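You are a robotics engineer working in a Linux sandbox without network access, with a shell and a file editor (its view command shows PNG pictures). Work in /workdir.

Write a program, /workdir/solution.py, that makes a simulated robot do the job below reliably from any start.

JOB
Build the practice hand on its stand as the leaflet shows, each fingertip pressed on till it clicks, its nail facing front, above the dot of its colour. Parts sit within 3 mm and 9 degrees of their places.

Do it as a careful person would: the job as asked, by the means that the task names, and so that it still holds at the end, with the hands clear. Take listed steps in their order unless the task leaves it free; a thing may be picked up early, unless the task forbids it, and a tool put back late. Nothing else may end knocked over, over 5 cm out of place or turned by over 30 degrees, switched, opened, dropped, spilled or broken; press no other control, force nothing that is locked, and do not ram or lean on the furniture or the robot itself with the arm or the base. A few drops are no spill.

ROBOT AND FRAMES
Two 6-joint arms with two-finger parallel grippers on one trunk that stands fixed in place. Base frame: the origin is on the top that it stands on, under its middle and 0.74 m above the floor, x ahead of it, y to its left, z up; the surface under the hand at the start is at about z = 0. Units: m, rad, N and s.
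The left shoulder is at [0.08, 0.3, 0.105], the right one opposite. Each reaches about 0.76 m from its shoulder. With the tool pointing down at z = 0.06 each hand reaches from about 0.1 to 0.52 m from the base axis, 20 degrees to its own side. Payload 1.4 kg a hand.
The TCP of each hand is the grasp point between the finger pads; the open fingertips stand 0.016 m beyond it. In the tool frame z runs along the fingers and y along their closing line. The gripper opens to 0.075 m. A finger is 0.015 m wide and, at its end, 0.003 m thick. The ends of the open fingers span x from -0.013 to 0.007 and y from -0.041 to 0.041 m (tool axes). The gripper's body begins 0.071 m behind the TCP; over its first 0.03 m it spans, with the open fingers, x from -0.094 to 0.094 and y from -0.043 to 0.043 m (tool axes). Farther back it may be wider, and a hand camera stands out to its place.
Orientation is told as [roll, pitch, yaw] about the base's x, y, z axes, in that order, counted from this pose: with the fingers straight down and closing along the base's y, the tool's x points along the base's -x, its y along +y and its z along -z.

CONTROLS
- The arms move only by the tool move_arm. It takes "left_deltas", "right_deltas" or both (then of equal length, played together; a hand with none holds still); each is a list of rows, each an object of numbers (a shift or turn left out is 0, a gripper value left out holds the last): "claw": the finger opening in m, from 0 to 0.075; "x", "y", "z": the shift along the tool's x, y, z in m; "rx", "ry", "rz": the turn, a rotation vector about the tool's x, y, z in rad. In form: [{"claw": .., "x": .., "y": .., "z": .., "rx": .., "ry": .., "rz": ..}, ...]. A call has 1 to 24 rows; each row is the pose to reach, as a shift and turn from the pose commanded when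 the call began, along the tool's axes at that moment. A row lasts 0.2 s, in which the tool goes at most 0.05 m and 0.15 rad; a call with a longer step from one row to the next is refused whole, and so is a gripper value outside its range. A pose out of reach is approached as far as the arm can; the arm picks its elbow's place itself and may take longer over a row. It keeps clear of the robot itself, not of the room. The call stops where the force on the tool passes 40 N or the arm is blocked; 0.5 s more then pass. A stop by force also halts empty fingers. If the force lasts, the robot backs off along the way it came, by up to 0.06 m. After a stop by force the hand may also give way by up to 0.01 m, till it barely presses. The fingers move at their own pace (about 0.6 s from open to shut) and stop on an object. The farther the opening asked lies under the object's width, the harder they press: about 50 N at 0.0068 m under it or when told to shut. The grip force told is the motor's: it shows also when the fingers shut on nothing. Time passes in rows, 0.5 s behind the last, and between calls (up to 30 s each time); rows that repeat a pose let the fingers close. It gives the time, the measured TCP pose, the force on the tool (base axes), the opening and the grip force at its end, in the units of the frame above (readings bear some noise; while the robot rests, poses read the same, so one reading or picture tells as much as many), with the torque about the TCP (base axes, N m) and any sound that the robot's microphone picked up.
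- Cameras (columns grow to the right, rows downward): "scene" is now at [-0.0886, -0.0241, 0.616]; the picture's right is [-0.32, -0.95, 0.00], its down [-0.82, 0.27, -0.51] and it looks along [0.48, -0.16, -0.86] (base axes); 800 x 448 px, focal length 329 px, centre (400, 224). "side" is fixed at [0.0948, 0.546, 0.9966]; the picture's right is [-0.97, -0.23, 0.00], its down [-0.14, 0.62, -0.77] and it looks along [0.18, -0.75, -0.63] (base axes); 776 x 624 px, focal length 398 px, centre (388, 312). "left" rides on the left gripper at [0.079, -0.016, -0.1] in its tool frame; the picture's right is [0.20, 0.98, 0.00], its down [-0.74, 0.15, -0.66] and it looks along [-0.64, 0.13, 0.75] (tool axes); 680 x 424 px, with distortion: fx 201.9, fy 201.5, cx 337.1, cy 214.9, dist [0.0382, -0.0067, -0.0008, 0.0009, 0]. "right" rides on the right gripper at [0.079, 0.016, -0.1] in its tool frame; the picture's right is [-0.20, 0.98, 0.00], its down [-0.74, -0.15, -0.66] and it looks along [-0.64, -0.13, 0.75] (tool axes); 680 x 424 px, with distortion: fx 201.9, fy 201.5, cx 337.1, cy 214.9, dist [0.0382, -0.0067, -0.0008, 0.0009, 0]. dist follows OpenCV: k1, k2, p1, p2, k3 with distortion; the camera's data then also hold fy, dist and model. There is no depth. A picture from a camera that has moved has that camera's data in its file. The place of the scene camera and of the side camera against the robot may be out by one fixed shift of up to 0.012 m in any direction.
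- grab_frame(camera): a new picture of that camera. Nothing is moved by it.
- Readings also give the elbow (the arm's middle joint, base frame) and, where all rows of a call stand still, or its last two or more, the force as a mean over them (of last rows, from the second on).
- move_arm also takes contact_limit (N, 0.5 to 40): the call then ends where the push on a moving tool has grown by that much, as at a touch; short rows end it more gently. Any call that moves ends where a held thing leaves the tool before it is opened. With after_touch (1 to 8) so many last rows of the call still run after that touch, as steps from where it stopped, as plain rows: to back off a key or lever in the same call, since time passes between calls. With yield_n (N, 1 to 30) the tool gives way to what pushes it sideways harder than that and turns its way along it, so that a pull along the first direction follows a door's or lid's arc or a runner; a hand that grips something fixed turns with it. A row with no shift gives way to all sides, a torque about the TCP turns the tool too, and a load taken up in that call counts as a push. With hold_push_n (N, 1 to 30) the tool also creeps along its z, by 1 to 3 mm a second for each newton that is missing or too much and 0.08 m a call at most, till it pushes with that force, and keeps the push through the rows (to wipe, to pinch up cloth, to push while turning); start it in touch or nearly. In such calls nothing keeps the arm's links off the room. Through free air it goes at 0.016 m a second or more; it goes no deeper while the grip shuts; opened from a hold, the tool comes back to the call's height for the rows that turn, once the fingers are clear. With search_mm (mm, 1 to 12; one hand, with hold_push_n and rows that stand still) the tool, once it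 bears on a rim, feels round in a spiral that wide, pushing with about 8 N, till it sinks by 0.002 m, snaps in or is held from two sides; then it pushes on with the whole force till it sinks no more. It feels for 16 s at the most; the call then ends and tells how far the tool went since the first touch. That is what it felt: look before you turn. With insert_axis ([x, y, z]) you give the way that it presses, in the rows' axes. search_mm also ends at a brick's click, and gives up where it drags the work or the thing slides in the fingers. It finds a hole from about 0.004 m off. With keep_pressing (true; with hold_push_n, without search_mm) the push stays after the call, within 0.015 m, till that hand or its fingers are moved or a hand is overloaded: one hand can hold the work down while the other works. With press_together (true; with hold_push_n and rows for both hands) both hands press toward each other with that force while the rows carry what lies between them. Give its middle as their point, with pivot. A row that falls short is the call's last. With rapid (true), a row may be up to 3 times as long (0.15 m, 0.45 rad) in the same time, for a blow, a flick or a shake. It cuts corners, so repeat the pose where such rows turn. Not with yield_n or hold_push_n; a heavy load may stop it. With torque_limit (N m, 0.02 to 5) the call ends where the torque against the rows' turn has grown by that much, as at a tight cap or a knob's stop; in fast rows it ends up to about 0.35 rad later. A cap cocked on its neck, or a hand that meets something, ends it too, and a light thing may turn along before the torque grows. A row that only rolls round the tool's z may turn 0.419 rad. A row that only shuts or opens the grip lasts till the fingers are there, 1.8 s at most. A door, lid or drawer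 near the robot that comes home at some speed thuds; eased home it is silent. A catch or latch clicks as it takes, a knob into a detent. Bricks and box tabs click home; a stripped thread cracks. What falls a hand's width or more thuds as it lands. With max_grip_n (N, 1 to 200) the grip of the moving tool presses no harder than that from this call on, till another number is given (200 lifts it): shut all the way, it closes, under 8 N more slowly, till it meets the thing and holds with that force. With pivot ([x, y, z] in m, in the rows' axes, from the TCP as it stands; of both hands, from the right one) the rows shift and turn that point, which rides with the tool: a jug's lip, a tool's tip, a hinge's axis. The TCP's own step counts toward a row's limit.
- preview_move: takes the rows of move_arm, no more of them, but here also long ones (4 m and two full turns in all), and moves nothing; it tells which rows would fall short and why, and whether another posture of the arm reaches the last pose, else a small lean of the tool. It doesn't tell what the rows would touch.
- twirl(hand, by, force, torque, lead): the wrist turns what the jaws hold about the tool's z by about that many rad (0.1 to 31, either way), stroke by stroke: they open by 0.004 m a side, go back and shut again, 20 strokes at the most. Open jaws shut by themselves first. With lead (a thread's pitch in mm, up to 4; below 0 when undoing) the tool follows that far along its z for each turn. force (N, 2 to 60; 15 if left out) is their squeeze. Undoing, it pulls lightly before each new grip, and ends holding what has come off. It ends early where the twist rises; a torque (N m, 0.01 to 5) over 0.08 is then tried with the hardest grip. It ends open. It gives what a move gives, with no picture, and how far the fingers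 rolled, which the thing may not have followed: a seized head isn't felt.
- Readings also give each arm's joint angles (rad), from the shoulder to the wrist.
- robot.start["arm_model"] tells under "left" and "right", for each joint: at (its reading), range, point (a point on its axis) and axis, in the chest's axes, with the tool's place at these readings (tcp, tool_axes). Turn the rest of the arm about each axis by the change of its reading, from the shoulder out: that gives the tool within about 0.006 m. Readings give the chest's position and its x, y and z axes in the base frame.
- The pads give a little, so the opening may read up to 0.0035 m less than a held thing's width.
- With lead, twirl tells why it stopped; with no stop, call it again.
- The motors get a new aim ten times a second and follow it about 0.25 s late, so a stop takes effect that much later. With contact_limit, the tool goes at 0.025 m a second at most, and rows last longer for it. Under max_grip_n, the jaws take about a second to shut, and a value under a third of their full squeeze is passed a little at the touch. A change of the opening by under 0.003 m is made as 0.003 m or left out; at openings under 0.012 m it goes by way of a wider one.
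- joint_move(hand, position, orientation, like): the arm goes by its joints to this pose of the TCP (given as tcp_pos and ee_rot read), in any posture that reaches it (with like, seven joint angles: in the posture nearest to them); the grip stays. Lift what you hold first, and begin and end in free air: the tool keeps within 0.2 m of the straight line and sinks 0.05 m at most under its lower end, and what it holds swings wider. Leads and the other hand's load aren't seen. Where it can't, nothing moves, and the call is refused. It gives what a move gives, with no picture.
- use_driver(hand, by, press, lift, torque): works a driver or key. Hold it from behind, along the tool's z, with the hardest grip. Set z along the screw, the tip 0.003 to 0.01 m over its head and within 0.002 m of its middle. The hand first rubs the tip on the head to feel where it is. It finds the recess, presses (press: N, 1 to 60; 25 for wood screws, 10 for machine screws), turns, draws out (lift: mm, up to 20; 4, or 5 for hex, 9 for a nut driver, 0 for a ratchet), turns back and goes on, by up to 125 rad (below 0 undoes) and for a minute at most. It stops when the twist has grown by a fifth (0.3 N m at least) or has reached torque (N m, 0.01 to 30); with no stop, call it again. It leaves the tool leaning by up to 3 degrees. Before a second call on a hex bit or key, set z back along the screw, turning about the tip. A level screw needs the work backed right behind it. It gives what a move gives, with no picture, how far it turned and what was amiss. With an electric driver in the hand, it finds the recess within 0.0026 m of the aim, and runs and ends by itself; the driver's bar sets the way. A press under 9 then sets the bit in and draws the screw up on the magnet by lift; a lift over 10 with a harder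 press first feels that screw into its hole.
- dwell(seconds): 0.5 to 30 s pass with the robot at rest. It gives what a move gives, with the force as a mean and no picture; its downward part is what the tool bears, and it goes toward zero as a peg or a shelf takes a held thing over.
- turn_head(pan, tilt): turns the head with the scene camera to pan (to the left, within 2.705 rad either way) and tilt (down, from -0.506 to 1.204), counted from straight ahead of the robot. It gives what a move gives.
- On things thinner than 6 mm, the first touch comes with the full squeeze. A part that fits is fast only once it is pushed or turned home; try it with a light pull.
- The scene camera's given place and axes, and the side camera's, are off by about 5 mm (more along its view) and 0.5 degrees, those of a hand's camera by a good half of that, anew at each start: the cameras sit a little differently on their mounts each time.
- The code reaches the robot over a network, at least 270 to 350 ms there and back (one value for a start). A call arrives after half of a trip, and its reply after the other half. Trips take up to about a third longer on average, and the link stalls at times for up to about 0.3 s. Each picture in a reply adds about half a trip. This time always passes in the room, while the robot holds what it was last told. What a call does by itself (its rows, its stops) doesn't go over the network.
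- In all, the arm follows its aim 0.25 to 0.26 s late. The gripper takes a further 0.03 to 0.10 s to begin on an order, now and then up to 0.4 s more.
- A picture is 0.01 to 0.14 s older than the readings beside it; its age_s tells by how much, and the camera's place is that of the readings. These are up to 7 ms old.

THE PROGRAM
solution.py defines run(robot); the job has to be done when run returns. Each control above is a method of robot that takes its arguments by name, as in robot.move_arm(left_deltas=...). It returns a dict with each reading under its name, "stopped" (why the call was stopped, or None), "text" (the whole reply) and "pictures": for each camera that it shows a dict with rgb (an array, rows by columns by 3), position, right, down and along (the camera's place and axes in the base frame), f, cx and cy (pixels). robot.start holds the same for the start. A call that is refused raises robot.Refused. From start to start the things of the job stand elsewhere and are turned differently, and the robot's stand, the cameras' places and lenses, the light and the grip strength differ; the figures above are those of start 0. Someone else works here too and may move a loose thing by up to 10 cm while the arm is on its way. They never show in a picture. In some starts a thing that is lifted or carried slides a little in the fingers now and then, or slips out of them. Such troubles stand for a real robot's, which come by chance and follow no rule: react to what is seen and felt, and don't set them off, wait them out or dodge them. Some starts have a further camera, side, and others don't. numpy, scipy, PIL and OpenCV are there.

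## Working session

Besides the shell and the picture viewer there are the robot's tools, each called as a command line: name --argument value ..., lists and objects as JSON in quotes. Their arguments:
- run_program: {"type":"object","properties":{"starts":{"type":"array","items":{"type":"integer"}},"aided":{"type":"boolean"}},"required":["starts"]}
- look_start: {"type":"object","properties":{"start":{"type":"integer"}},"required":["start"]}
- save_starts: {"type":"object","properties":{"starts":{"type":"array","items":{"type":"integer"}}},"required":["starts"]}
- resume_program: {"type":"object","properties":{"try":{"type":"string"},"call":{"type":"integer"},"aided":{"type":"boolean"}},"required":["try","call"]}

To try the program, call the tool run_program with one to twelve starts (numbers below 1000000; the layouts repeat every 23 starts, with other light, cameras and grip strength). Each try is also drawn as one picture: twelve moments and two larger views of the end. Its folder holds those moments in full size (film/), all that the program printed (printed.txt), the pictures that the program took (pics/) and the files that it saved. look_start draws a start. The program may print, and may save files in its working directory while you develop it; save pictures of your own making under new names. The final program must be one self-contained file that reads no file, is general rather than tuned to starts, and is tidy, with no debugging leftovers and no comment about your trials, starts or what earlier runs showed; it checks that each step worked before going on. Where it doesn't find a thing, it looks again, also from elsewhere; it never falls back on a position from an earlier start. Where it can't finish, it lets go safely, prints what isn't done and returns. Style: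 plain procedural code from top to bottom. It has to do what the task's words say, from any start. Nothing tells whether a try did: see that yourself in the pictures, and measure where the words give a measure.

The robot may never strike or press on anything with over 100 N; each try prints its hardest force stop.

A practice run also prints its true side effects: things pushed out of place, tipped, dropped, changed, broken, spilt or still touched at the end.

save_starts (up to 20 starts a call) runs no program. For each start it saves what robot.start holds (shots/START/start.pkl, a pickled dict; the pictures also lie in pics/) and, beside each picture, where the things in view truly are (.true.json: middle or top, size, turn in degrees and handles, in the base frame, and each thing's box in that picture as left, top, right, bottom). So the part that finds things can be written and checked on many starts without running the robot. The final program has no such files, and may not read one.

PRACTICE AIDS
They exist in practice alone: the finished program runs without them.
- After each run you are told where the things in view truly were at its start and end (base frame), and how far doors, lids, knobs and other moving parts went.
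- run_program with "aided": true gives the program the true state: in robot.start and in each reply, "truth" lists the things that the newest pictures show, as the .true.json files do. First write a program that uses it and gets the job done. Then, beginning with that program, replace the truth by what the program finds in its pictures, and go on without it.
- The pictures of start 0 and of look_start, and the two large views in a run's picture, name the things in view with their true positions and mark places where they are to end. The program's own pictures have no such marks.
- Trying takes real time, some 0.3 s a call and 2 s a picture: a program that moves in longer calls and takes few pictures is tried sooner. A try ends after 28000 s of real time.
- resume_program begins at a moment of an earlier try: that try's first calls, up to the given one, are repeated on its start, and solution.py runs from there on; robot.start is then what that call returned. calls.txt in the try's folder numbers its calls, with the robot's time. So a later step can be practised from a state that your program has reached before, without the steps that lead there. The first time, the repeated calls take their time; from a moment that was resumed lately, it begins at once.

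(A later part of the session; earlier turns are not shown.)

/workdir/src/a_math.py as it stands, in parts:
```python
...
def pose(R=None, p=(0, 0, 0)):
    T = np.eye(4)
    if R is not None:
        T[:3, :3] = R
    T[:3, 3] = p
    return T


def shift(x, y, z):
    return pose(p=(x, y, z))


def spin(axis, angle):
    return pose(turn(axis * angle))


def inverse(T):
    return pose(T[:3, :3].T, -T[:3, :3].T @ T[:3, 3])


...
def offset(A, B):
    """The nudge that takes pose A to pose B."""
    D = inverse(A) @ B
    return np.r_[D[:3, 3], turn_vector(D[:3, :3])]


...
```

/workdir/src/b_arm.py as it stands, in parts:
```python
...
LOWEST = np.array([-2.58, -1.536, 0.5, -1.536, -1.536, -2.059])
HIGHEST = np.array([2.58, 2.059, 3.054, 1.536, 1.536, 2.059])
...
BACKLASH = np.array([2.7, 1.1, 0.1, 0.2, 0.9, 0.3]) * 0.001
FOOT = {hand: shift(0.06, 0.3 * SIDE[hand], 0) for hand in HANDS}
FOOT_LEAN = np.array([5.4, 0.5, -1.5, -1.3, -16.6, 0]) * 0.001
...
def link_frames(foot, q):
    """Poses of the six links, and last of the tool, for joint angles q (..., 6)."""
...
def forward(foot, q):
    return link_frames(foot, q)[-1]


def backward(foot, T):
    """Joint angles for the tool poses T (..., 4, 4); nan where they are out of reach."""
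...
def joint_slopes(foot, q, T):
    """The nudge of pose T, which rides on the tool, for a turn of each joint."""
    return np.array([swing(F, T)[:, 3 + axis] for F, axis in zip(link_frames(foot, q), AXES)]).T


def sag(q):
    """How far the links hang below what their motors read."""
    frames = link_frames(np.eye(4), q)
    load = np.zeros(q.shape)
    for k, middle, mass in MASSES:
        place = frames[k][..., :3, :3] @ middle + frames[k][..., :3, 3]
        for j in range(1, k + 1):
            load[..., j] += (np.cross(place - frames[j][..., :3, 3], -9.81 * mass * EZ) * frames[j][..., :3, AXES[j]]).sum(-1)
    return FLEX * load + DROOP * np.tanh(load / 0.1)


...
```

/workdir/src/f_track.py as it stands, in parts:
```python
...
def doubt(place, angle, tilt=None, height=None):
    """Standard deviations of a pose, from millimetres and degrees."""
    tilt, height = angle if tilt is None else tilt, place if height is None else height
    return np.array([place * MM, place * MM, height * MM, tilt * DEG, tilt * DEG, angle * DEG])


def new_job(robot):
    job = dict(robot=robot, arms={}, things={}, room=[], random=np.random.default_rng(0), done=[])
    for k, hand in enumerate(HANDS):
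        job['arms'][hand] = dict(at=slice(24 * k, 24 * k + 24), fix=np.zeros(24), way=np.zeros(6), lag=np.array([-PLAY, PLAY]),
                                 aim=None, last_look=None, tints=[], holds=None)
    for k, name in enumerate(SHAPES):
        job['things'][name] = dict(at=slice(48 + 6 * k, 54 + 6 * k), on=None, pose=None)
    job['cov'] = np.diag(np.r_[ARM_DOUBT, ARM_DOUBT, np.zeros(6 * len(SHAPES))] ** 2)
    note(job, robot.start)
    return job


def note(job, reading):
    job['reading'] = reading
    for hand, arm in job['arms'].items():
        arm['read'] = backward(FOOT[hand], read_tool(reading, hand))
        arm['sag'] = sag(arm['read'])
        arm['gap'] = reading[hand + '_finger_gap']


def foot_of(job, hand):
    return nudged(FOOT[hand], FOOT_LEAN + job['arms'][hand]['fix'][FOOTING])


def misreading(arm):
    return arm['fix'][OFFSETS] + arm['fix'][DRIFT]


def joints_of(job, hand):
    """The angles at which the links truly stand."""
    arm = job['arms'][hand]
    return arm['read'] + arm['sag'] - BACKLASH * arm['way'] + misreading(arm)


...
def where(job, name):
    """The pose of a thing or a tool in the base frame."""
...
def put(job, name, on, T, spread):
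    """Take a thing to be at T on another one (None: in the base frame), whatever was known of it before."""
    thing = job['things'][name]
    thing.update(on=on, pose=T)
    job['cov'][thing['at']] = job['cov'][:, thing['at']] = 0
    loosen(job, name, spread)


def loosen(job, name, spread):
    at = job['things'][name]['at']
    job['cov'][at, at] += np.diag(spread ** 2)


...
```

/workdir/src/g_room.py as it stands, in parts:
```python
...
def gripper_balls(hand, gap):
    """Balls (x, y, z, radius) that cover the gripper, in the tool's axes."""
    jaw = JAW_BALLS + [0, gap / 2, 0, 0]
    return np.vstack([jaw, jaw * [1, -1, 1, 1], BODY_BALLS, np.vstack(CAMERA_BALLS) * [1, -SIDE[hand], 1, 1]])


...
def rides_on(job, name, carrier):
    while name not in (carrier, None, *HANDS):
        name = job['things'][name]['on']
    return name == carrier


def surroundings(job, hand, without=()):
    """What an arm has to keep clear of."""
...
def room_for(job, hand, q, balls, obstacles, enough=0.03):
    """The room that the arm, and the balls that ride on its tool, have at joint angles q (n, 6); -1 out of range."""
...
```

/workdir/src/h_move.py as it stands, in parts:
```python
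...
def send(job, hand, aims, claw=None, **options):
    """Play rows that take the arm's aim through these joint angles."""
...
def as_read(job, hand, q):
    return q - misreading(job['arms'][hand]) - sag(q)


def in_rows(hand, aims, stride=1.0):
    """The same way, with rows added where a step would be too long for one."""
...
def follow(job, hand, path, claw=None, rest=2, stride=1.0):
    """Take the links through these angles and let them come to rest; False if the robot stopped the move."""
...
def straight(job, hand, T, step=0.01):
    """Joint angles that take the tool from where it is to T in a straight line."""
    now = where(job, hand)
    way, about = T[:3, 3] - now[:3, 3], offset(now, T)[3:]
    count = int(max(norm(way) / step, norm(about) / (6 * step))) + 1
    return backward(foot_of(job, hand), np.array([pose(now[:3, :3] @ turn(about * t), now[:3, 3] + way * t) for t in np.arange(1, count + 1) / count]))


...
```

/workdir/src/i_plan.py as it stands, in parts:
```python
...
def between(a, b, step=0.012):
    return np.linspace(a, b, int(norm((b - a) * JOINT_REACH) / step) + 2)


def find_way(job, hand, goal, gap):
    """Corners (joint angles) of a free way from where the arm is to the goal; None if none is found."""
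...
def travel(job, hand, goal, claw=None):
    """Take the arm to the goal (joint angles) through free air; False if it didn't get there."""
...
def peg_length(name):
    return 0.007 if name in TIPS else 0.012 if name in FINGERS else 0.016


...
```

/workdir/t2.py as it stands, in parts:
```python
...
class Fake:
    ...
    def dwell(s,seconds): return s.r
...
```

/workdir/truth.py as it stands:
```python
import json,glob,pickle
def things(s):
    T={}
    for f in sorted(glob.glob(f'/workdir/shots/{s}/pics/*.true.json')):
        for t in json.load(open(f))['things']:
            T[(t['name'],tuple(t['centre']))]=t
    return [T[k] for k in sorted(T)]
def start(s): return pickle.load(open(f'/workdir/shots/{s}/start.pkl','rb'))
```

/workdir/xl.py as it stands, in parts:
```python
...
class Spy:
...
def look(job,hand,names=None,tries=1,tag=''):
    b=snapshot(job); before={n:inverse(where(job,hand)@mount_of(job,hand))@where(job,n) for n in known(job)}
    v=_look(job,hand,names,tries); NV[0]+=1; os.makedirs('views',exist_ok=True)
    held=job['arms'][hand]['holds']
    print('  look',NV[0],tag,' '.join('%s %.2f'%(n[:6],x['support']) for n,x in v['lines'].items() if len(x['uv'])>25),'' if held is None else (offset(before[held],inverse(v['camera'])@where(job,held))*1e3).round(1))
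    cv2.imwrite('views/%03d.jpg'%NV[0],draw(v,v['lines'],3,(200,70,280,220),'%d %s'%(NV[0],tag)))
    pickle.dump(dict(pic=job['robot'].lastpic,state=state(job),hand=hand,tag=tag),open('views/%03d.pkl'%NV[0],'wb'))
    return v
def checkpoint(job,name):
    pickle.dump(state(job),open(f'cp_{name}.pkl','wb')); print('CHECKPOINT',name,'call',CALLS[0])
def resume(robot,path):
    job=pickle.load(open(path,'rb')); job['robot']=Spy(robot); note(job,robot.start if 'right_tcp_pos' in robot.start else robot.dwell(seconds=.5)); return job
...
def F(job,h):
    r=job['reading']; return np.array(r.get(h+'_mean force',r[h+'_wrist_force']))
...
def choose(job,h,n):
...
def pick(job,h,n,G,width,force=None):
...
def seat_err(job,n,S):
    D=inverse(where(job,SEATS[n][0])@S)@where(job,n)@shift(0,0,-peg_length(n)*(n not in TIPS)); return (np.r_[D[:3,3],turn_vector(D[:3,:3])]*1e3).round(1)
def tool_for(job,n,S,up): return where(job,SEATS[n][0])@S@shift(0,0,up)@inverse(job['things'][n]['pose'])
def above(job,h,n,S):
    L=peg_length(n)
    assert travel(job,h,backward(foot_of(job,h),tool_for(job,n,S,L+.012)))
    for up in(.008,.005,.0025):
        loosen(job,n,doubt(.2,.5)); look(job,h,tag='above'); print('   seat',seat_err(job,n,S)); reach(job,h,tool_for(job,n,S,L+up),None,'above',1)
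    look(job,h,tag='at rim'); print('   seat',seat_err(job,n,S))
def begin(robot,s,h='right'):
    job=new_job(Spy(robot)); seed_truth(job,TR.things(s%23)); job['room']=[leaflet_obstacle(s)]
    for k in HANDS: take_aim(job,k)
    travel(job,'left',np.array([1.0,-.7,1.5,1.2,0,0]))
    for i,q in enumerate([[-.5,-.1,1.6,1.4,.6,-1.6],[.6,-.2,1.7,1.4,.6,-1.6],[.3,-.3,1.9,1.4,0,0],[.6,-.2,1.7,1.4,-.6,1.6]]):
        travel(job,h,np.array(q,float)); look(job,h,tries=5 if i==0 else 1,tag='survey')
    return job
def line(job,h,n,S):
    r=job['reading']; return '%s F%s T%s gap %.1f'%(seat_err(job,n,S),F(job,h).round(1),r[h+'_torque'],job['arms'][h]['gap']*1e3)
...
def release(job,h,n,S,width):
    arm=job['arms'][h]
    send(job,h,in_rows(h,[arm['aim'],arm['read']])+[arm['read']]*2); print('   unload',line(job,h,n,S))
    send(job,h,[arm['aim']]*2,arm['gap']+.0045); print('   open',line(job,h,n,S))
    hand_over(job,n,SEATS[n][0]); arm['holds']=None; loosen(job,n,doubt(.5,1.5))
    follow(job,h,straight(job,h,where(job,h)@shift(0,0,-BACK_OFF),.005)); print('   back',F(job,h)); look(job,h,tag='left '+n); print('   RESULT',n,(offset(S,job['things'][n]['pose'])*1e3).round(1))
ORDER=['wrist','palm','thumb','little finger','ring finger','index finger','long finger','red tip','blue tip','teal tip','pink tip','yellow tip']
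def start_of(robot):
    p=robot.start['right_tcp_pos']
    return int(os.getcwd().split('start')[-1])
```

run_program --starts '[2,21]'

```text
start 2: the program crashed; ended at 92 s after 51 calls; force stops 0; side effects: none; picture: runs/011_start2/film.png
truly, at the start (base frame, m): hand stand middle [0.395, -0.277, 0.012], turned 116.0 degrees; practice little finger middle [0.12, -0.127, 0.033], turned 135.0 degrees; wrist piece middle [0.685, -0.43, 0.033], turned 138.0 degrees; palm piece middle [0.614, -0.507, 0.055], turned 138.0 degrees; practice finger middle [0.175, -0.182, 0.041], turned 135.0 degrees; practice long finger middle [0.093, -0.1, 0.047], turned 135.0 degrees; practice finger middle [0.065, -0.072, 0.041], turned 135.0 degrees; practice thumb middle [0.018, -0.141, 0.027], turned 97.0 degrees; blue fingertip middle [0.219, -0.084, 0.034], turned 135.0 degrees; teal fingertip middle [0.136, -0.001, 0.034], turned 135.0 degrees; yellow fingertip middle [0.246, -0.111, 0.034], turned 135.0 degrees; pink fingertip middle [0.164, -0.029, 0.034], turned 135.0 degrees; red fingertip middle [0.191, -0.056, 0.034], turned 135.0 degrees; practice hand leaflet middle [0.283, -0.591, 0.133], turned 143.0 degrees; palm holder middle [0.648, -0.47, 0.01], turned 138.0 degrees; finger holder middle [0.156, -0.092, 0.012], turned 135.0 degrees
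truly, at the end (base frame, m): hand stand middle [0.395, -0.277, 0.012], turned 116.0 degrees; wrist piece middle [0.384, -0.274, 0.046], turned 116.0 degrees; palm piece middle [0.614, -0.507, 0.055], turned 138.0 degrees; practice long finger middle [0.093, -0.1, 0.047], turned 135.0 degrees; blue fingertip middle [0.219, -0.084, 0.034], turned 135.0 degrees; teal fingertip middle [0.136, -0.001, 0.034], turned 135.0 degrees; yellow fingertip middle [0.246, -0.111, 0.034], turned 135.0 degrees; pink fingertip middle [0.164, -0.029, 0.034], turned 135.0 degrees; red fingertip middle [0.191, -0.056, 0.034], turned 135.0 degrees; finger holder middle [0.156, -0.092, 0.012], turned 135.0 degrees; practice hand leaflet middle [0.283, -0.591, 0.133], turned 143.0 degrees; palm holder middle [0.648, -0.47, 0.01], turned 138.0 degrees
 -0.03  2.34]
  look 13 at rim stand 0.70 wrist 0.60 palm 0.66 [-0.   0.1 -0.  -1.2 -0.9 -8. ]
   seat [ 0.4  1.  -0.5 13.5 -1.7 -8.5]
CHECKPOINT wrist_above call 32
   push 14 [-0.6  0.3 -3.5  1.6  6.5 -9.5] F[1.5 1.1 3.7] T[0.01, 0.19, -0.04] gap 39.1
   push 10 [-0.8  0.3 -3.7  2.4 13.6 -7.1] F[1.6 2.8 6. ] T[0.03, 0.2, -0.1] gap 39.1
   push 6 [-1.5  0.5 -3.8  1.3 22.6 -3.2] F[0.9 3.8 7.6] T[0.06, 0.22, -0.17] gap 39.1
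   push 2 [-2.6  0.8 -3.7  1.8 32.6 -0.8] F[ 0.   5.5 10.1] T[0.04, 0.17, -0.17] gap 39.1
   push -2 [-2.7  0.7 -3.9  2.5 39.7  1.6] F[-0.8  5.8 11.8] T[0.09, 0.19, -0.2] gap 39.1
   push -6 [-3.   0.8 -4.   2.1 46.7  2.5] F[-2.4  6.4 13.2] T[0.08, 0.19, -0.17] gap 39.1
   push -10 [-3.2  0.8 -4.5  2.5 56.8  5.8] F[-3.9  7.7 16.2] T[0.17, 0.22, -0.24] gap 39.1
   push -14 [-3.5  0.8 -4.8 -5.5 67.4 13.6] F[-4.4  8.4 18.5] T[0.19, 0.17, -0.21] gap 39.1
   push -18 [-3.5  0.6 -4.7 -5.6 69.4 11.5] F[-5.9  7.8 19.5] T[0.16, 0.16, -0.25] gap 39.1
   push -22 [-3.7  0.6 -5.  -6.1 76.4 14.5] F[-7.5  8.2 21.9] T[0.21, 0.15, -0.26] gap 39.1
   push -26 [-3.7  0.8 -5.5 -6.7 84.4 18.5] F[-8.3  9.1 23.8] T[0.23, 0.19, -0.23] gap 39.1
   push -30 [-4.   0.8 -5.7 -7.8 91.4 19.3] F[-9.9 10.7 25.8] T[0.22, 0.17, -0.35] gap 39.1
   push -34 [-4.4  0.9 -6.6 -6.7 98.5 21.9] F[-10.9  11.   27.5] T[0.2, 0.22, -0.41] gap 39.1
   push -38 [ -4.5   1.6  -8.7  -3.  107.8  27.5] F[-11.6  12.2  28.8] T[0.23, 0.19, -0.45] gap 39.1
  look 14 pressed stand 0.07 wrist 0.64 palm 0.10 [ -0.1   0.2   0.3   3.4 -11.9 -13.7]
   seat [-4.4  1.7 -8.3 -0.5 95.9 13.7] F[-11.6  12.2  28.8] T[0.23, 0.19, -0.45] gap 39.1
   unload [ -5.3   0.6  -2.5  -8.6 107.3  17.5] F[-1.2  2.6  5. ] T[0.07, 0.05, -0.06] gap 39.1
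   open [ -4.7   0.3  -2.3  -9.9 109.3  19.1] F[-0.2  0.   0.2] T[0.01, 0.0, -0.02] gap 43.3
   back [-3.69 -6.88 -1.26]
  look 15 left wrist stand 0.68 wrist 0.44 palm 0.73 
   RESULT wrist [ -2.6   0.6  13.4 -19.1 131.7  67.4]
CHECKPOINT wrist call 51
grip palm cost 0.83 z67 t45 p180 0.028
Traceback (most recent call last):
  File "solution.py", line 8, in run
    c,G,w,S=r; pick(job,h,n,G,w); above(job,h,n,S); job['S']=S; job['w']=w; checkpoint(job,n.split()[0]+'_above')
               ~~~~^^^^^^^^^^^^^
  File "<string>", line 56, in pick
AssertionError

start 21: the program crashed; ended at 59 s after 21 calls; force stops 0; side effects: ph wrist is still touched; picture: runs/011_start21/film.png
truly, at the start (base frame, m): hand stand middle [0.353, -0.172, 0.012], turned -119.0 degrees; practice little finger middle [0.12, -0.127, 0.033], turned 135.0 degrees; wrist piece middle [0.6, -0.439, 0.033], turned 159.0 degrees; palm piece middle [0.561, -0.537, 0.055], turned 159.0 degrees; practice finger middle [0.175, -0.182, 0.041], turned 135.0 degrees; practice long finger middle [0.093, -0.1, 0.047], turned 135.0 degrees; practice finger middle [0.065, -0.072, 0.041], turned 135.0 degrees; practice thumb middle [0.133, -0.257, 0.027], turned 119.0 degrees; blue fingertip middle [0.219, -0.084, 0.034], turned 135.0 degrees; teal fingertip middle [0.136, -0.001, 0.034], turned 135.0 degrees; yellow fingertip middle [0.246, -0.111, 0.034], turned 135.0 degrees; pink fingertip middle [0.164, -0.029, 0.034], turned 135.0 degrees; red fingertip middle [0.191, -0.056, 0.034], turned 135.0 degrees; palm holder middle [0.58, -0.491, 0.01], turned 159.0 degrees; wax warmer middle [0.521, -0.203, -0.156], turned 135.0 degrees; finger holder middle [0.156, -0.092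, 0.012], turned 135.0 degrees
truly, at the end (base frame, m): hand stand middle [0.353, -0.172, 0.012], turned -119.0 degrees; practice little finger middle [0.12, -0.127, 0.033], turned 135.0 degrees; wrist piece middle [0.597, -0.44, 0.059], turned 160.0 degrees; palm piece middle [0.561, -0.538, 0.055], turned 159.0 degrees; practice finger middle [0.175, -0.182, 0.041], turned 135.0 degrees; practice long finger middle [0.093, -0.1, 0.047], turned 135.0 degrees; practice finger middle [0.065, -0.072, 0.041], turned 135.0 degrees; practice thumb middle [0.133, -0.257, 0.027], turned 119.0 degrees; blue fingertip middle [0.219, -0.084, 0.034], turned 135.0 degrees; teal fingertip middle [0.136, -0.001, 0.034], turned 135.0 degrees; yellow fingertip middle [0.246, -0.111, 0.034], turned 135.0 degrees; pink fingertip middle [0.164, -0.029, 0.034], turned 135.0 degrees; red fingertip middle [0.191, -0.056, 0.034], turned 135.0 degrees; palm holder middle [0.58, -0.491, 0.01], turned 159.0 degrees; wax warmer middle [0.521, -0.203, -0.156], turned 135.0 degrees; practice hand leaflet middle [0.302, -0.629, 0.133], turned 133.0 degrees
  look 1 survey thumb 0.59 little 0.70 
  look 2 survey thumb 0.60 index  0.73 little 0.70 
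  look 3 survey thumb 0.58 index  0.73 little 0.70 
  look 4 survey thumb 0.55 index  0.75 little 0.70 
grip wrist cost 0.54 z22 t30 p180 0.038
  look 5 before wrist palm h 0.03 wrist 0.01 palm 0.53 
   reach pre [  1.3  -0.2   3.7 -10.2 -11.5   4.9] F [-14.06   2.55  -3.19]
  look 6 near palm h 0.02 wrist 0.03 palm 0.54 
   reach grip [  3.    0.4   6.8  -4.7 -16.7  -0.5] F [-10.48   2.61  -0.96]
   reach grip [-3.9  1.9 -6.9  4.1 20.6  0.1] F [-2.6   1.45  1.52]
  look 7 open palm h 0.03 wrist 0.04 palm 0.36 
   shut 0.0392 0.038 55.1 [-3.3  4.9 -7.5 18.1 20.   7.9] [-4.22  1.73  2.29]
  look 8 shut palm h 0.02 wrist 0.41 palm 0.32 [  1.8  -5.1   3.5  55.2 113.8  26.9]
   lift 0.004 [-0.5  0.1 -3.6 -0.9  2.6  1.1] [-14.21   3.73  -3.45] 0.0392
   lift 0.028 [-2.2  0.  -1.5  3.2 11.8 -1.9] [-14.74   4.06  -4.38] 0.0392
  look 9 lifted palm h 0.02 wrist 0.36 palm 0.48 [ -0.6  -1.7  -0.1 -33.6   8.4  -5.2]
   G [ -4.2  -1.8  11.6  33.  147.7  15.4]
Traceback (most recent call last):
  File "solution.py", line 8, in run
    c,G,w,S=r; pick(job,h,n,G,w); above(job,h,n,S); job['S']=S; job['w']=w; checkpoint(job,n.split()[0]+'_above')
                                  ~~~~~^^^^^^^^^^^
  File "<string>", line 70, in above
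AssertionError
```

```bash
cd /workdir; cat > t5.py <<'E'
exec(open('/workdir/dv.py').read())
def Jb(read):
    T=forward(FOOT['right'],read); J=joint_slopes(FOOT['right'],read,T); R=T[:3,:3]
    return np.vstack([R@J[:3],R@J[3:]])
for f,W in[('runs/011_start2/views/014.pkl',[-11.6,12.2,28.8,.23,.19,-.45]),('runs/008_start19/views/016.pkl',[1.16,-.44,18.9,-.29,.49,.04]),('runs/008_start19/views/014.pkl',[.7,-.9,10.7,0,.11,.04])]:
    a=pickle.load(open(f,'rb'))['state']['arms']['right']; J=Jb(a['read']); e=a['aim']-a['read']
    print('q',a['read'],'e',e*1e3,'lag',a['lag']*1e3); print('tau from reading',-J.T@W,'force only',-J[:3].T@W[:3]); print('ratio',-J.T@W/e); print('cart',J@e*1e3)
E
python3 t5.py; sed -n 1,30p runs/011_start2/printed.txt; grep -n "joints allow" -r runs/011_start2/printed.txt | head -2
```

```text
q [0.465 0.187 2.095 0.793 1.02  1.472] e [ -37.527   92.475   62.844 -157.533  -89.374    2.865] lag [[ -9.543 -34.351 -15.24  -24.283 -20.43  -24.912]
 [  8.502  11.118  18.762  12.724  19.923  16.878]]
tau from reading [-3.841  7.811  5.128 -0.784 -1.192  0.013] force only [-4.291  7.878  5.195 -0.717 -1.453  0.202]
ratio [102.365  84.466  81.603   4.977  13.341   4.635]
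cart [  2.789   1.147 -50.037  81.88   35.885 -33.11 ]
q [ 0.355 -0.227  2.302  0.924  0.17   1.073] e [  1.252  29.616  58.449 -86.838   8.897  10.395] lag [[ -5.158 -18.019 -28.931 -17.619 -20.431 -12.901]
 [  7.73   12.834   9.019  20.355  18.197  17.79 ]]
tau from reading [ 0.147  3.235  4.597 -0.067 -0.05   0.092] force only [ 0.187  3.795  5.157  0.494  0.044 -0.057]
ratio [117.536 109.226  78.644   0.768  -5.666   8.802]
cart [  2.156  -0.299 -19.768  -6.704  -3.056 -10.154]
q [ 0.352 -0.238  2.251  0.986  0.163  1.066] e [  3.79   14.805  36.26  -51.589  15.824  15.249] lag [[ -5.158 -18.019 -28.931 -17.619 -20.431 -12.901]
 [  7.73   12.834   9.019  20.355  18.197  17.79 ]]
tau from reading [ 0.201  2.034  2.788  0.126 -0.027  0.038] force only [ 0.241  2.137  2.891  0.23  -0.07  -0.012]
ratio [ 53.038 137.354  76.884  -2.451  -1.712   2.515]
cart [  2.324  -0.799 -11.83  -11.672  -7.486 -13.343]
  look 1 survey little 0.78 
  look 2 survey stand 0.86 palm h 0.96 wrist 0.69 
  look 3 survey stand 0.68 finger 0.68 index  0.67 red ti 0.57 pink t 0.71 yellow 0.72 teal t 0.66 blue t 0.68 
  look 4 survey finger 0.70 thumb 0.69 long f 0.57 ring f 0.58 red ti 0.62 pink t 0.69 yellow 0.56 teal t 0.47 blue t 0.61 
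grip wrist cost 0.92 z21 t50 p180 0.038
  look 5 before wrist palm h 0.95 wrist 0.66 palm 0.71 
   reach pre [  1.4  -0.1   3.3   0.7 -12.1   1.4] F [-15.5   -0.33  -2.11]
  look 6 near palm h 0.93 wrist 0.66 palm 0.73 
   reach grip [ 1.6  3.3  1.1  1.  -2.4  4.4] F [-16.15   1.94  -2.08]
   reach grip [-2.   0.6 -5.8  2.4 13.9  0.5] F [9.26 0.42 1.24]
  look 7 open palm h 0.84 wrist 0.58 palm 0.70 
   shut 0.0391 0.038 58.2 [-1.8  1.  -6.5 -4.9  6.2 11.2] [4.54 0.47 0.21]
  look 8 shut palm h 0.82 wrist 0.81 palm 0.68 [ -1.2   1.    0.2  -4.4 -30.8  10.5]
   lift 0.004 [-1.   0.4 -0.4  3.1  5.   2.4] [-2.47  0.87 -3.09] 0.0391
   lift 0.028 [-0.8 -0.5 -3.7  2.7 12.3 -1.6] [-16.55   1.77  -3.45] 0.0391
  look 9 lifted palm h 0.98 wrist 0.50 palm 0.65 [ 0.3  0.1 -0.1  3.1  2.2 -2.6]
   G [ -2.9   0.4   6.6  -9.3 -27.4  -3.1]
  look 10 above stand 0.80 palm h 0.80 wrist 0.52 palm 0.82 [ -0.1   0.    0.   -6.9   4.9 -12. ]
   seat [  1.9  -3.9   5.3  -3.6  -6.5 -11.5]
   reach above [-0.4  1.4 -0.7  6.4 -3.2 -8.9] F [ 4.74  5.91 -0.62]
  look 11 above stand 0.79 palm h 0.79 wrist 0.51 palm 0.78 [ 0.   0.1 -0.  -0.9  1.9 -8.4]
   seat [  1.8  -0.1   7.1  -5.6  -3.  -16.6]
   reach above [-0.4 -0.5  0.4  1.5  1.3  2.3] F [ 4.81  6.15 -0.45]
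  look 12 above stand 0.76 palm h 0.86 wrist 0.49 palm 0.69 [-0.   0.   0.  -0.9 -0.4 -7.7]
   seat [-0.1  0.7  5.4  0.3 -2.5 -5.4]
   reach above [-0.6  0.4 -2.9 -5.3 14.1  0. ] F [ 0.72 -0.03  2.34]
  look 13 at rim stand 0.70 wrist 0.60 palm 0.66 [-0.   0.1 -0.  -1.2 -0.9 -8. ]
   seat [ 0.4  1.  -0.5 13.5 -1.7 -8.5]
CHECKPOINT wrist_above call 32
   push 14 [-0.6  0.3 -3.5  1.6  6.5 -9.5] F[1.5 1.1 3.7] T[0.01, 0.19, -0.04] gap 39.1
```

```bash
cd /workdir; cat >> xl.py <<'E'
STIFF=np.array([80,80,80,10,10,10.])
def push_aim(job,h,n,S,up,force):
    arm=job['arms'][h]; T=tool_for(job,n,S,up); foot=foot_of(job,h); q=backward(foot,T)
    P=T@job['things'][n]['pose']; J=joint_slopes(foot,q,P)
    way=np.sign(q-backward(foot,tool_for(job,n,S,up+.004)))
    return as_read(job,h,q)+arm['lag'][(way>0).astype(int),range(6)]-force*J[2]/STIFF, way
def press(job,h,n,S,side=(0,0)):
    arm=job['arms'][h]; L=peg_length(n); base=0 if n in TIPS else -L*1e3; S=S@shift(side[0]*MM,side[1]*MM,0); log=[]
    for force in (0,3,6,9,12,15,18,21,24,27,30):
        z=seat_err(job,n,S)[2]-base
        a,way=push_aim(job,h,n,S,min(z*MM,L)-.003,force)
        if np.isnan(a).any() or (a>HIGHEST).any() or (a<LOWEST).any(): print('   out of reach',a); break
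        ok=send(job,h,in_rows(h,[arm['aim'],a])+[a]*2); print('   push %.0f'%force,line(job,h,n,S),'e',((arm['aim']-arm['read'])*STIFF).round(1))
        z=seat_err(job,n,S)[2]-base
        if not ok or F(job,h)[2]>32 or (z<1.5 and force>=(24 if n in TIPS else 12)): break
    arm['way']=way
    loosen(job,n,doubt(.7,2)); look(job,h,tag='pressed'); print('   seat',line(job,h,n,S))
E
cat > solution.py <<'E'
exec(open('/workdir/xl.py').read())
def run(robot):
    h='right'; job=resume(robot,'/workdir/runs/011_start2/cp_wrist_above.pkl'); n='wrist'; S=job['S']
    press(job,h,n,S); release(job,h,n,S,job['w']); checkpoint(job,'wrist')
E
```

```text
(no output)
```

resume_program --try "011_start2" --call 32

```text
start 2: the program ran to its end; ended at 85 s after 15 calls; force stops 0; side effects: none; picture: runs/012_start2/film.png
truly, at the start (base frame, m): hand stand middle [0.395, -0.277, 0.012], turned 116.0 degrees; practice little finger middle [0.12, -0.127, 0.033], turned 135.0 degrees; wrist piece middle [0.685, -0.43, 0.033], turned 138.0 degrees; palm piece middle [0.614, -0.507, 0.055], turned 138.0 degrees; practice finger middle [0.175, -0.182, 0.041], turned 135.0 degrees; practice long finger middle [0.093, -0.1, 0.047], turned 135.0 degrees; practice finger middle [0.065, -0.072, 0.041], turned 135.0 degrees; practice thumb middle [0.018, -0.141, 0.027], turned 97.0 degrees; blue fingertip middle [0.219, -0.084, 0.034], turned 135.0 degrees; teal fingertip middle [0.136, -0.001, 0.034], turned 135.0 degrees; yellow fingertip middle [0.246, -0.111, 0.034], turned 135.0 degrees; pink fingertip middle [0.164, -0.029, 0.034], turned 135.0 degrees; red fingertip middle [0.191, -0.056, 0.034], turned 135.0 degrees; practice hand leaflet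 middle [0.283, -0.591, 0.133], turned 143.0 degrees; palm holder middle [0.648, -0.47, 0.01], turned 138.0 degrees; finger holder middle [0.156, -0.092, 0.012], turned 135.0 degrees
truly, at the end (base frame, m): hand stand middle [0.395, -0.277, 0.012], turned 116.0 degrees; practice little finger middle [0.12, -0.127, 0.033], turned 135.0 degrees; wrist piece middle [0.388, -0.281, 0.037], turned 116.0 degrees; palm piece middle [0.614, -0.507, 0.055], turned 138.0 degrees; practice long finger middle [0.093, -0.1, 0.047], turned 135.0 degrees; blue fingertip middle [0.219, -0.084, 0.034], turned 135.0 degrees; teal fingertip middle [0.136, -0.001, 0.034], turned 135.0 degrees; pink fingertip middle [0.164, -0.029, 0.034], turned 135.0 degrees; red fingertip middle [0.191, -0.056, 0.034], turned 135.0 degrees; finger holder middle [0.156, -0.092, 0.012], turned 135.0 degrees; practice hand leaflet middle [0.283, -0.591, 0.133], turned 143.0 degrees; palm holder middle [0.648, -0.47, 0.01], turned 138.0 degrees
   push 0 [-0.8  0.2 -3.5  1.5  7.5 -7.4] F[1.4 1.8 4.4] T[0.05, 0.19, -0.03] gap 39.1 e [ 0.3  0.2  2.  -0.4  0.1  0. ]
   push 3 [-0.8  0.4 -4.   1.2 13.6 -5.4] F[1.4 3.1 8.7] T[0.0, 0.18, -0.21] gap 39.1 e [ 0.1  1.4  2.9 -0.4 -0.3  0. ]
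   push 6 [-0.4  0.9 -5.1  1.1 14.6 -5.5] F[ 1.4  4.1 11.6] T[-0.02, 0.13, -0.15] gap 39.1 e [-0.1  2.3  3.3 -0.4 -0.6 -0. ]
   push 9 [-0.6  1.  -5.5 -0.1 15.5 -6.9] F[ 0.8  4.  15.3] T[-0.04, 0.11, -0.23] gap 39.1 e [-0.1  3.3  4.1 -0.3 -1.  -0. ]
   push 12 [-0.1  1.2 -6.2 -1.3 15.5 -6.4] F[ 0.   2.6 16.9] T[-0.09, 0.09, -0.2] gap 39.1 e [-0.2  4.2  4.6 -0.3 -1.3 -0. ]
   push 15 [-0.3  1.5 -6.7 -1.3 15.4 -7.4] F[-0.7  3.8 19.7] T[-0.11, -0.01, -0.26] gap 39.1 e [-0.1  5.2  5.4 -0.3 -1.7 -0. ]
   push 18 [ 0.1  2.8 -8.1 -0.  13.5 -7. ] F[-0.9  2.9 22.5] T[-0.14, -0.04, -0.31] gap 39.1 e [-0.1  6.2  5.6 -0.2 -2.  -0. ]
   push 21 [  0.4   3.7  -9.9   3.   11.7 -10.1] F[-1.2  3.6 26.5] T[-0.16, -0.07, -0.38] gap 39.1 e [-0.1  7.   6.4 -0.3 -2.3 -0.1]
   push 24 [  0.6   4.8 -12.6   9.6  10.1  -9.9] F[-1.3  3.1 28.3] T[-0.34, -0.12, -0.35] gap 39.1 e [-0.1  7.6  7.1 -0.3 -2.6 -0.1]
   push 27 [  1.1   4.7 -13.2   9.6  10.1  -9.9] F[-1.   4.2 32.7] T[-0.33, 0.1, -0.67] gap 39.1 e [-0.2  8.7  8.3 -0.3 -3.  -0.1]
  look 1 pressed stand 0.06 wrist 0.76 [ -0.    0.1   0.1  -1.9  16.1 -14.5]
   seat [  0.8   4.7 -13.    7.8  26.3 -24.1] F[-1.   4.2 32.7] T[-0.33, 0.1, -0.67] gap 39.1
   unload [ -1.1   0.8  -8.  -16.   44.  -27.1] F[-0.5 -1.2  1.8] T[-0.01, -0.02, -0.11] gap 39.1
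   open [ -0.8   0.8  -8.1 -14.8  44.  -25.7] F[-0.3 -2.1  0.4] T[-0.01, -0.06, 0.02] gap 43.3
   back [ 0.   -2.38 -3.76]
  look 2 left wrist stand 0.75 wrist 0.13 palm 0.83 
   RESULT wrist [ -0.1   1.    7.9 -15.5  44.  -25.3]
CHECKPOINT wrist call 15
```

```bash
cd /workdir; cat > solution.py <<'E'
exec(open('/workdir/xl.py').read())
def run(robot):
    h='right'; job=resume(robot,'/workdir/runs/008_start19/cp_wrist.pkl'); arm=job['arms'][h]; n='wrist'; S=job['S']
    for f in(0,2):
        a,way=push_aim(job,h,n,S,.011,f); send(job,h,in_rows(h,[arm['aim'],a])+[a]*2); print(line(job,h,n,S))
    release(job,h,n,S,.038)
    put(job,n,'stand',S@shift(0,0,.007),doubt(1,2,height=6)); look(job,h,tries=6); print(offset(S,job['things'][n]['pose'])*1e3)
    for k,(tilt,d) in enumerate([(35,.06),(60,.07)]):
        T=where(job,'stand')@S@shift(0,0,.03)@spin(EZ,np.pi)@spin(EY,-tilt*DEG)@pose(POINTING_DOWN)@shift(0,0,-d)
        q=backward(foot_of(job,h),T); print(q)
        if not np.isnan(q).any() and travel(job,h,q,.07): look(job,h); print(offset(S,job['things'][n]['pose'])*1e3)
E
```

```text
(no output)
```

resume_program --try "008_start19" --call 33

```text
start 19: the program ran to its end; ended at 79 s after 9 calls; force stops 0; side effects: none; picture: runs/013_start19/film.png
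truly, at the start (base frame, m): hand stand middle [0.269, -0.214, 0.012], turned 143.0 degrees; practice little finger middle [0.355, -0.475, 0.033], turned -90.0 degrees; wrist piece middle [0.178, 0.144, 0.033], turned -98.0 degrees; palm piece middle [0.282, 0.128, 0.055], turned -98.0 degrees; practice finger middle [0.355, -0.397, 0.041], turned -90.0 degrees; practice long finger middle [0.355, -0.514, 0.047], turned -90.0 degrees; practice finger middle [0.355, -0.553, 0.041], turned -90.0 degrees; practice thumb middle [0.441, -0.42, 0.027], turned 160.0 degrees; blue fingertip middle [0.255, -0.436, 0.034], turned -90.0 degrees; yellow fingertip middle [0.255, -0.397, 0.034], turned -90.0 degrees; pink fingertip middle [0.255, -0.514, 0.034], turned -90.0 degrees; red fingertip middle [0.255, -0.475, 0.034], turned -90.0 degrees; finger holder middle [0.305, -0.475, 0.012], turned -90.0 degrees; palm holder middle [0.233, 0.136, 0.01], turned -98.0 degrees; practice hand leaflet middle [0.513, 0.013, 0.133], turned -93.0 degrees; purple t-shirt middle [0.449, -0.806, 0.046], its own corners (two of the hem, then the upper outer ends) [[0.547, -0.849, 0.002], [0.515, -0.83, 0.002], [0.545, -0.767, 0.031], [0.544, -0.78, 0.004]], the middle of its top edge [0.39, -0.785, 0.079], 12% lying open
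truly, at the end (base frame, m): hand stand middle [0.269, -0.214, 0.012], turned 143.0 degrees; wrist piece middle [0.264, -0.221, 0.037], turned 143.0 degrees; palm piece middle [0.282, 0.128, 0.055], turned -98.0 degrees; practice finger middle [0.355, -0.397, 0.041], turned -90.0 degrees; practice finger middle [0.355, -0.553, 0.041], turned -90.0 degrees; practice thumb middle [0.441, -0.42, 0.027], turned 160.0 degrees; blue fingertip middle [0.255, -0.436, 0.034], turned -90.0 degrees; teal fingertip middle [0.255, -0.553, 0.034], turned -90.0 degrees; yellow fingertip middle [0.255, -0.397, 0.034], turned -90.0 degrees; pink fingertip middle [0.255, -0.514, 0.034], turned -90.0 degrees; red fingertip middle [0.255, -0.475, 0.034], turned -90.0 degrees; finger holder middle [0.305, -0.475, 0.012], turned -90.0 degrees; practice hand leaflet middle [0.513, 0.013, 0.133], turned -93.0 degrees; palm holder middle [0.233, 0.136, 0.01], turned -98.0 degrees
[ 0.   0.6 -3.5  7.7  0.1 -1.2] F[-0.3 -1.6  4.8] T[0.02, 0.14, 0.09] gap 37.8
[-0.4  1.1 -7.  10.3 -0.  -7.9] F[ 0.4 -0.9  3.2] T[0.03, 0.14, 0.12] gap 37.8
   unload [-0.5  1.2 -6.8  8.4  0.1 -8.4] F[ 0.2 -0.5 -0.1] T[0.01, 0.08, 0.08] gap 37.8
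   open [-0.5  1.2 -6.8  8.4  0.1 -8.4] F[-0.1 -0.3 -0.2] T[-0.04, -0.04, -0.02] gap 42.0
   back [ 0.89 -2.27 -3.56]
  look 1 left wrist stand 0.95 finger 0.89 wrist 0.34 thumb 0.62 red ti 0.38 pink t 0.37 yellow 0.68 blue t 0.30 
   RESULT wrist [ -0.7   0.8   8.2  24.3  10.4 -41.1]
  look 2  stand 0.95 finger 0.87 wrist 0.80 thumb 0.63 red ti 0.38 pink t 0.32 yellow 0.66 blue t 0.33 
[  0.377   0.213  -0.335  12.061  13.527 -18.324]
[ 0.785 -0.355  2.225  1.19   0.59   1.404]
  look 3  stand 0.93 finger 0.96 wrist 0.80 thumb 0.60 index  0.67 red ti 0.35 pink t 0.23 yellow 0.71 blue t 0.27 
[  0.476   0.224  -0.22   11.593  12.727 -23.209]
[ 1.259 -0.09   2.277  1.466  0.941  2.163]
```

```bash
cd /workdir; export OMP_NUM_THREADS=1 OPENBLAS_NUM_THREADS=1; cat > t6.py <<'E'
exec(open('/workdir/xl.py').read())
job=pickle.load(open('runs/012_start2/cp_wrist.pkl','rb')); h='right'
put(job,'wrist',*SEATS['wrist'],doubt(.3,1))
c,G,w,S=choose(job,h,'palm'); goal=backward(foot_of(job,h),where(job,'palm')@G@shift(0,0,-BACK_OFF))
print(joints_of(job,h),goal); ob=surroundings(job,h); b=gripper_balls(h,.043)
print(room_for(job,h,np.array([joints_of(job,h),goal]),b,ob))
print((room_for(job,h,between(joints_of(job,h),goal),b,ob)*1e3).round(0))
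for i in range(3):
    t=time.time(); r=find_way(job,h,goal,.043); print(None if r is None else np.array(r),time.time()-t)
E
python3 t6.py
```

```text
grip palm cost 0.82 z71 t45 p180 0.028
[0.471 0.18  1.999 0.982 0.914 1.564] [-0.284  0.772  0.976  0.68   0.319  0.343]
[0.001 0.008]
[  1.   2.  -2.  -6. -10. -11. -11. -11. -10.  -8.  -5.  -1.   2.   6.  11.  16.  20.  24.  29.  30.  30.  30.  30.  30.  30.  30.  30.  30.  30.  30.  30.  30.  30.  30.  30.  30.  30.  30.  30.  30.  30.  30.  25.
  20.  16.  12.  13.   6.  -2.  -7.  -5.  -1.   3.   8.]
[[ 0.471  0.18   1.999  0.982  0.914  1.564]
 [ 0.229 -0.08   1.795  1.004  1.11   1.084]
 [-0.243  0.601  1.087  0.751  0.345  0.376]
 [-0.284  0.772  0.976  0.68   0.319  0.343]] 0.574786901473999
[[ 0.471  0.18   1.999  0.982  0.914  1.564]
 [ 0.512  0.13   1.924  0.995  1.453  1.504]
 [-0.002  0.36   1.453  0.883  0.891  1.154]
 [-0.243  0.601  1.087  0.751  0.345  0.376]
 [-0.284  0.772  0.976  0.68   0.319  0.343]] 0.6409816741943359
[[ 0.471  0.18   1.999  0.982  0.914  1.564]
 [ 0.267 -0.141  1.653  1.087  1.092  1.697]
 [-0.092  0.325  1.295  0.751  0.464  0.572]
 [-0.243  0.601  1.087  0.751  0.345  0.376]
 [-0.284  0.772  0.976  0.68   0.319  0.343]] 0.6895527839660645
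```

```bash
cd /workdir; python3 - <<'E'
import re
s=open('src/b_arm.py').read()
s=s.replace('''def sag(q):
    """How far the links hang below what their motors read."""
    frames = link_frames(np.eye(4), q)
    load = np.zeros(q.shape)''','''def sag(q, effort=0.0):
    """How far the links hang off what their motors read, under their weight and the torques of a push."""
    frames = link_frames(np.eye(4), q)
    load = np.zeros(q.shape) - effort''')
s=s.replace("FOOT = {hand","STIFFNESS = np.array([80.0, 80, 80, 10, 10, 10])\nFOOT = {hand",1)
open('src/b_arm.py','w').write(s)
s=open('src/f_track.py').read()
s=s.replace("arm['sag'] = sag(arm['read'])","arm['sag'] = sag(arm['read'], arm['effort'])")
s=s.replace("aim=None, last_look=None","effort=np.zeros(6), aim=None, last_look=None")
open('src/f_track.py','w').write(s)
E
cat >> xl.py <<'E'
_resume=resume
def resume(robot,path):
    job=pickle.load(open(path,'rb')); job['robot']=Spy(robot)
    for a in job['arms'].values(): a.setdefault('effort',np.zeros(6))
    note(job,robot.start if 'right_tcp_pos' in robot.start else robot.dwell(seconds=.5)); return job
def push_aim(job,h,n,S,up,wrench):
    arm=job['arms'][h]; T=tool_for(job,n,S,up); foot=foot_of(job,h); q=backward(foot,T)
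    P=T@job['things'][n]['pose']@shift(0,0,-peg_length(n)*(n not in TIPS)); tau=joint_slopes(foot,q,P).T@wrench
    way=np.sign(q-backward(foot,tool_for(job,n,S,up+.004)))
    return q-misreading(arm)-sag(q,tau)+arm['lag'][(way>0).astype(int),range(6)]+tau/STIFFNESS, way, tau
def pushes(job,h,n,S,seq,tag):
    arm=job['arms'][h]; A=[push_aim(job,h,n,S,up,np.array(w,float)) for up,w in seq]
    aims=[np.clip(a[0],LOWEST+.004,HIGHEST-.004) for a in A]; arm['effort']=A[-1][2]; arm['way']=A[-1][1]
    ok=send(job,h,in_rows(h,[arm['aim']]+aims)); print('   ',tag,line(job,h,n,S)); return ok
def height(job,n,S): return (inverse(where(job,SEATS[n][0])@S)@where(job,n))[2,3]
def press(job,h,n,S,side=(0,0)):
    arm=job['arms'][h]; L=peg_length(n); S=S@shift(side[0]*MM,side[1]*MM,0); z=lambda:height(job,n,S)
    W=lambda fz,fx=0,fy=0,tz=0:(fx,fy,-fz,0,0,tz)
    pushes(job,h,n,S,[(u,W(0)) for u in(L,L-.002,L-.004)]+[(L-.005,W(1))]*2,'touch')
    amp=[2,3.5,5,6.5]
    for it in range(9):
        z0=z()
        if z0<.0012: break
        u=max(z0-.006,-.002); pushes(job,h,n,S,[((z0+u)/2,W(2)),(u,W(3)),(u,W(3))],'down')
        if z()>.0012 and z0-z()<.0015:
            if not amp: break
            a=amp.pop(0); u=z()-.003
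            pushes(job,h,n,S,[(u,W(3,a*np.cos(t),a*np.sin(t),.03*a*np.sin(2*t+1))) for t in np.array([0,0,180,180,90,90,270,270,45,45,225,225,135,135,315,315])*DEG]+[(u,W(3))]*2,'wiggle %g'%a)
    for f in((6,10,14,18,22,26) if n in TIPS else (6,10)):
        u=z()-.002; pushes(job,h,n,S,[(u,W(f))]*3,'force %d'%f)
    pushes(job,h,n,S,[(z(),W(3))]*3,'ease')
    loosen(job,n,doubt(.7,2)); look(job,h,tag='pressed'); print('   seat',line(job,h,n,S))
def release(job,h,n,S,width):
    arm=job['arms'][h]; a=arm['read']+arm['sag']-sag(arm['read']); arm['effort']=np.zeros(6)
    send(job,h,in_rows(h,[arm['aim'],a])+[a]*2); print('   unload',line(job,h,n,S))
    send(job,h,[arm['aim']]*2,arm['gap']+.0045); print('   open',line(job,h,n,S))
    put(job,n,SEATS[n][0],S,doubt(.5,1.5,height=2)); arm['holds']=None
    follow(job,h,straight(job,h,where(job,h)@shift(0,0,-BACK_OFF-.006),.005)); print('   back',F(job,h)); look(job,h,tag='left '+n); print('   RESULT',n,(offset(S,job['things'][n]['pose'])*1e3).round(1))
E
cat > solution.py <<'E'
exec(open('/workdir/xl.py').read())
def run(robot):
    s=start_of(robot); h='right'; job=begin(robot,s); arm=job['arms'][h]
    for n in ORDER:
        if job['things'][n]['pose'] is None or not rides_on(job,SEATS[n][0],'stand'): print('skip',n); continue
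        r=choose(job,h,n)
        if r is None: continue
        c,G,w,S=r; pick(job,h,n,G,w); above(job,h,n,S); job['S']=S; job['w']=w; checkpoint(job,n.split()[0]+'_above')
        press(job,h,n,S); release(job,h,n,S,w); checkpoint(job,n.split()[0])
    print('end')
E
```

```text
(no output)
```

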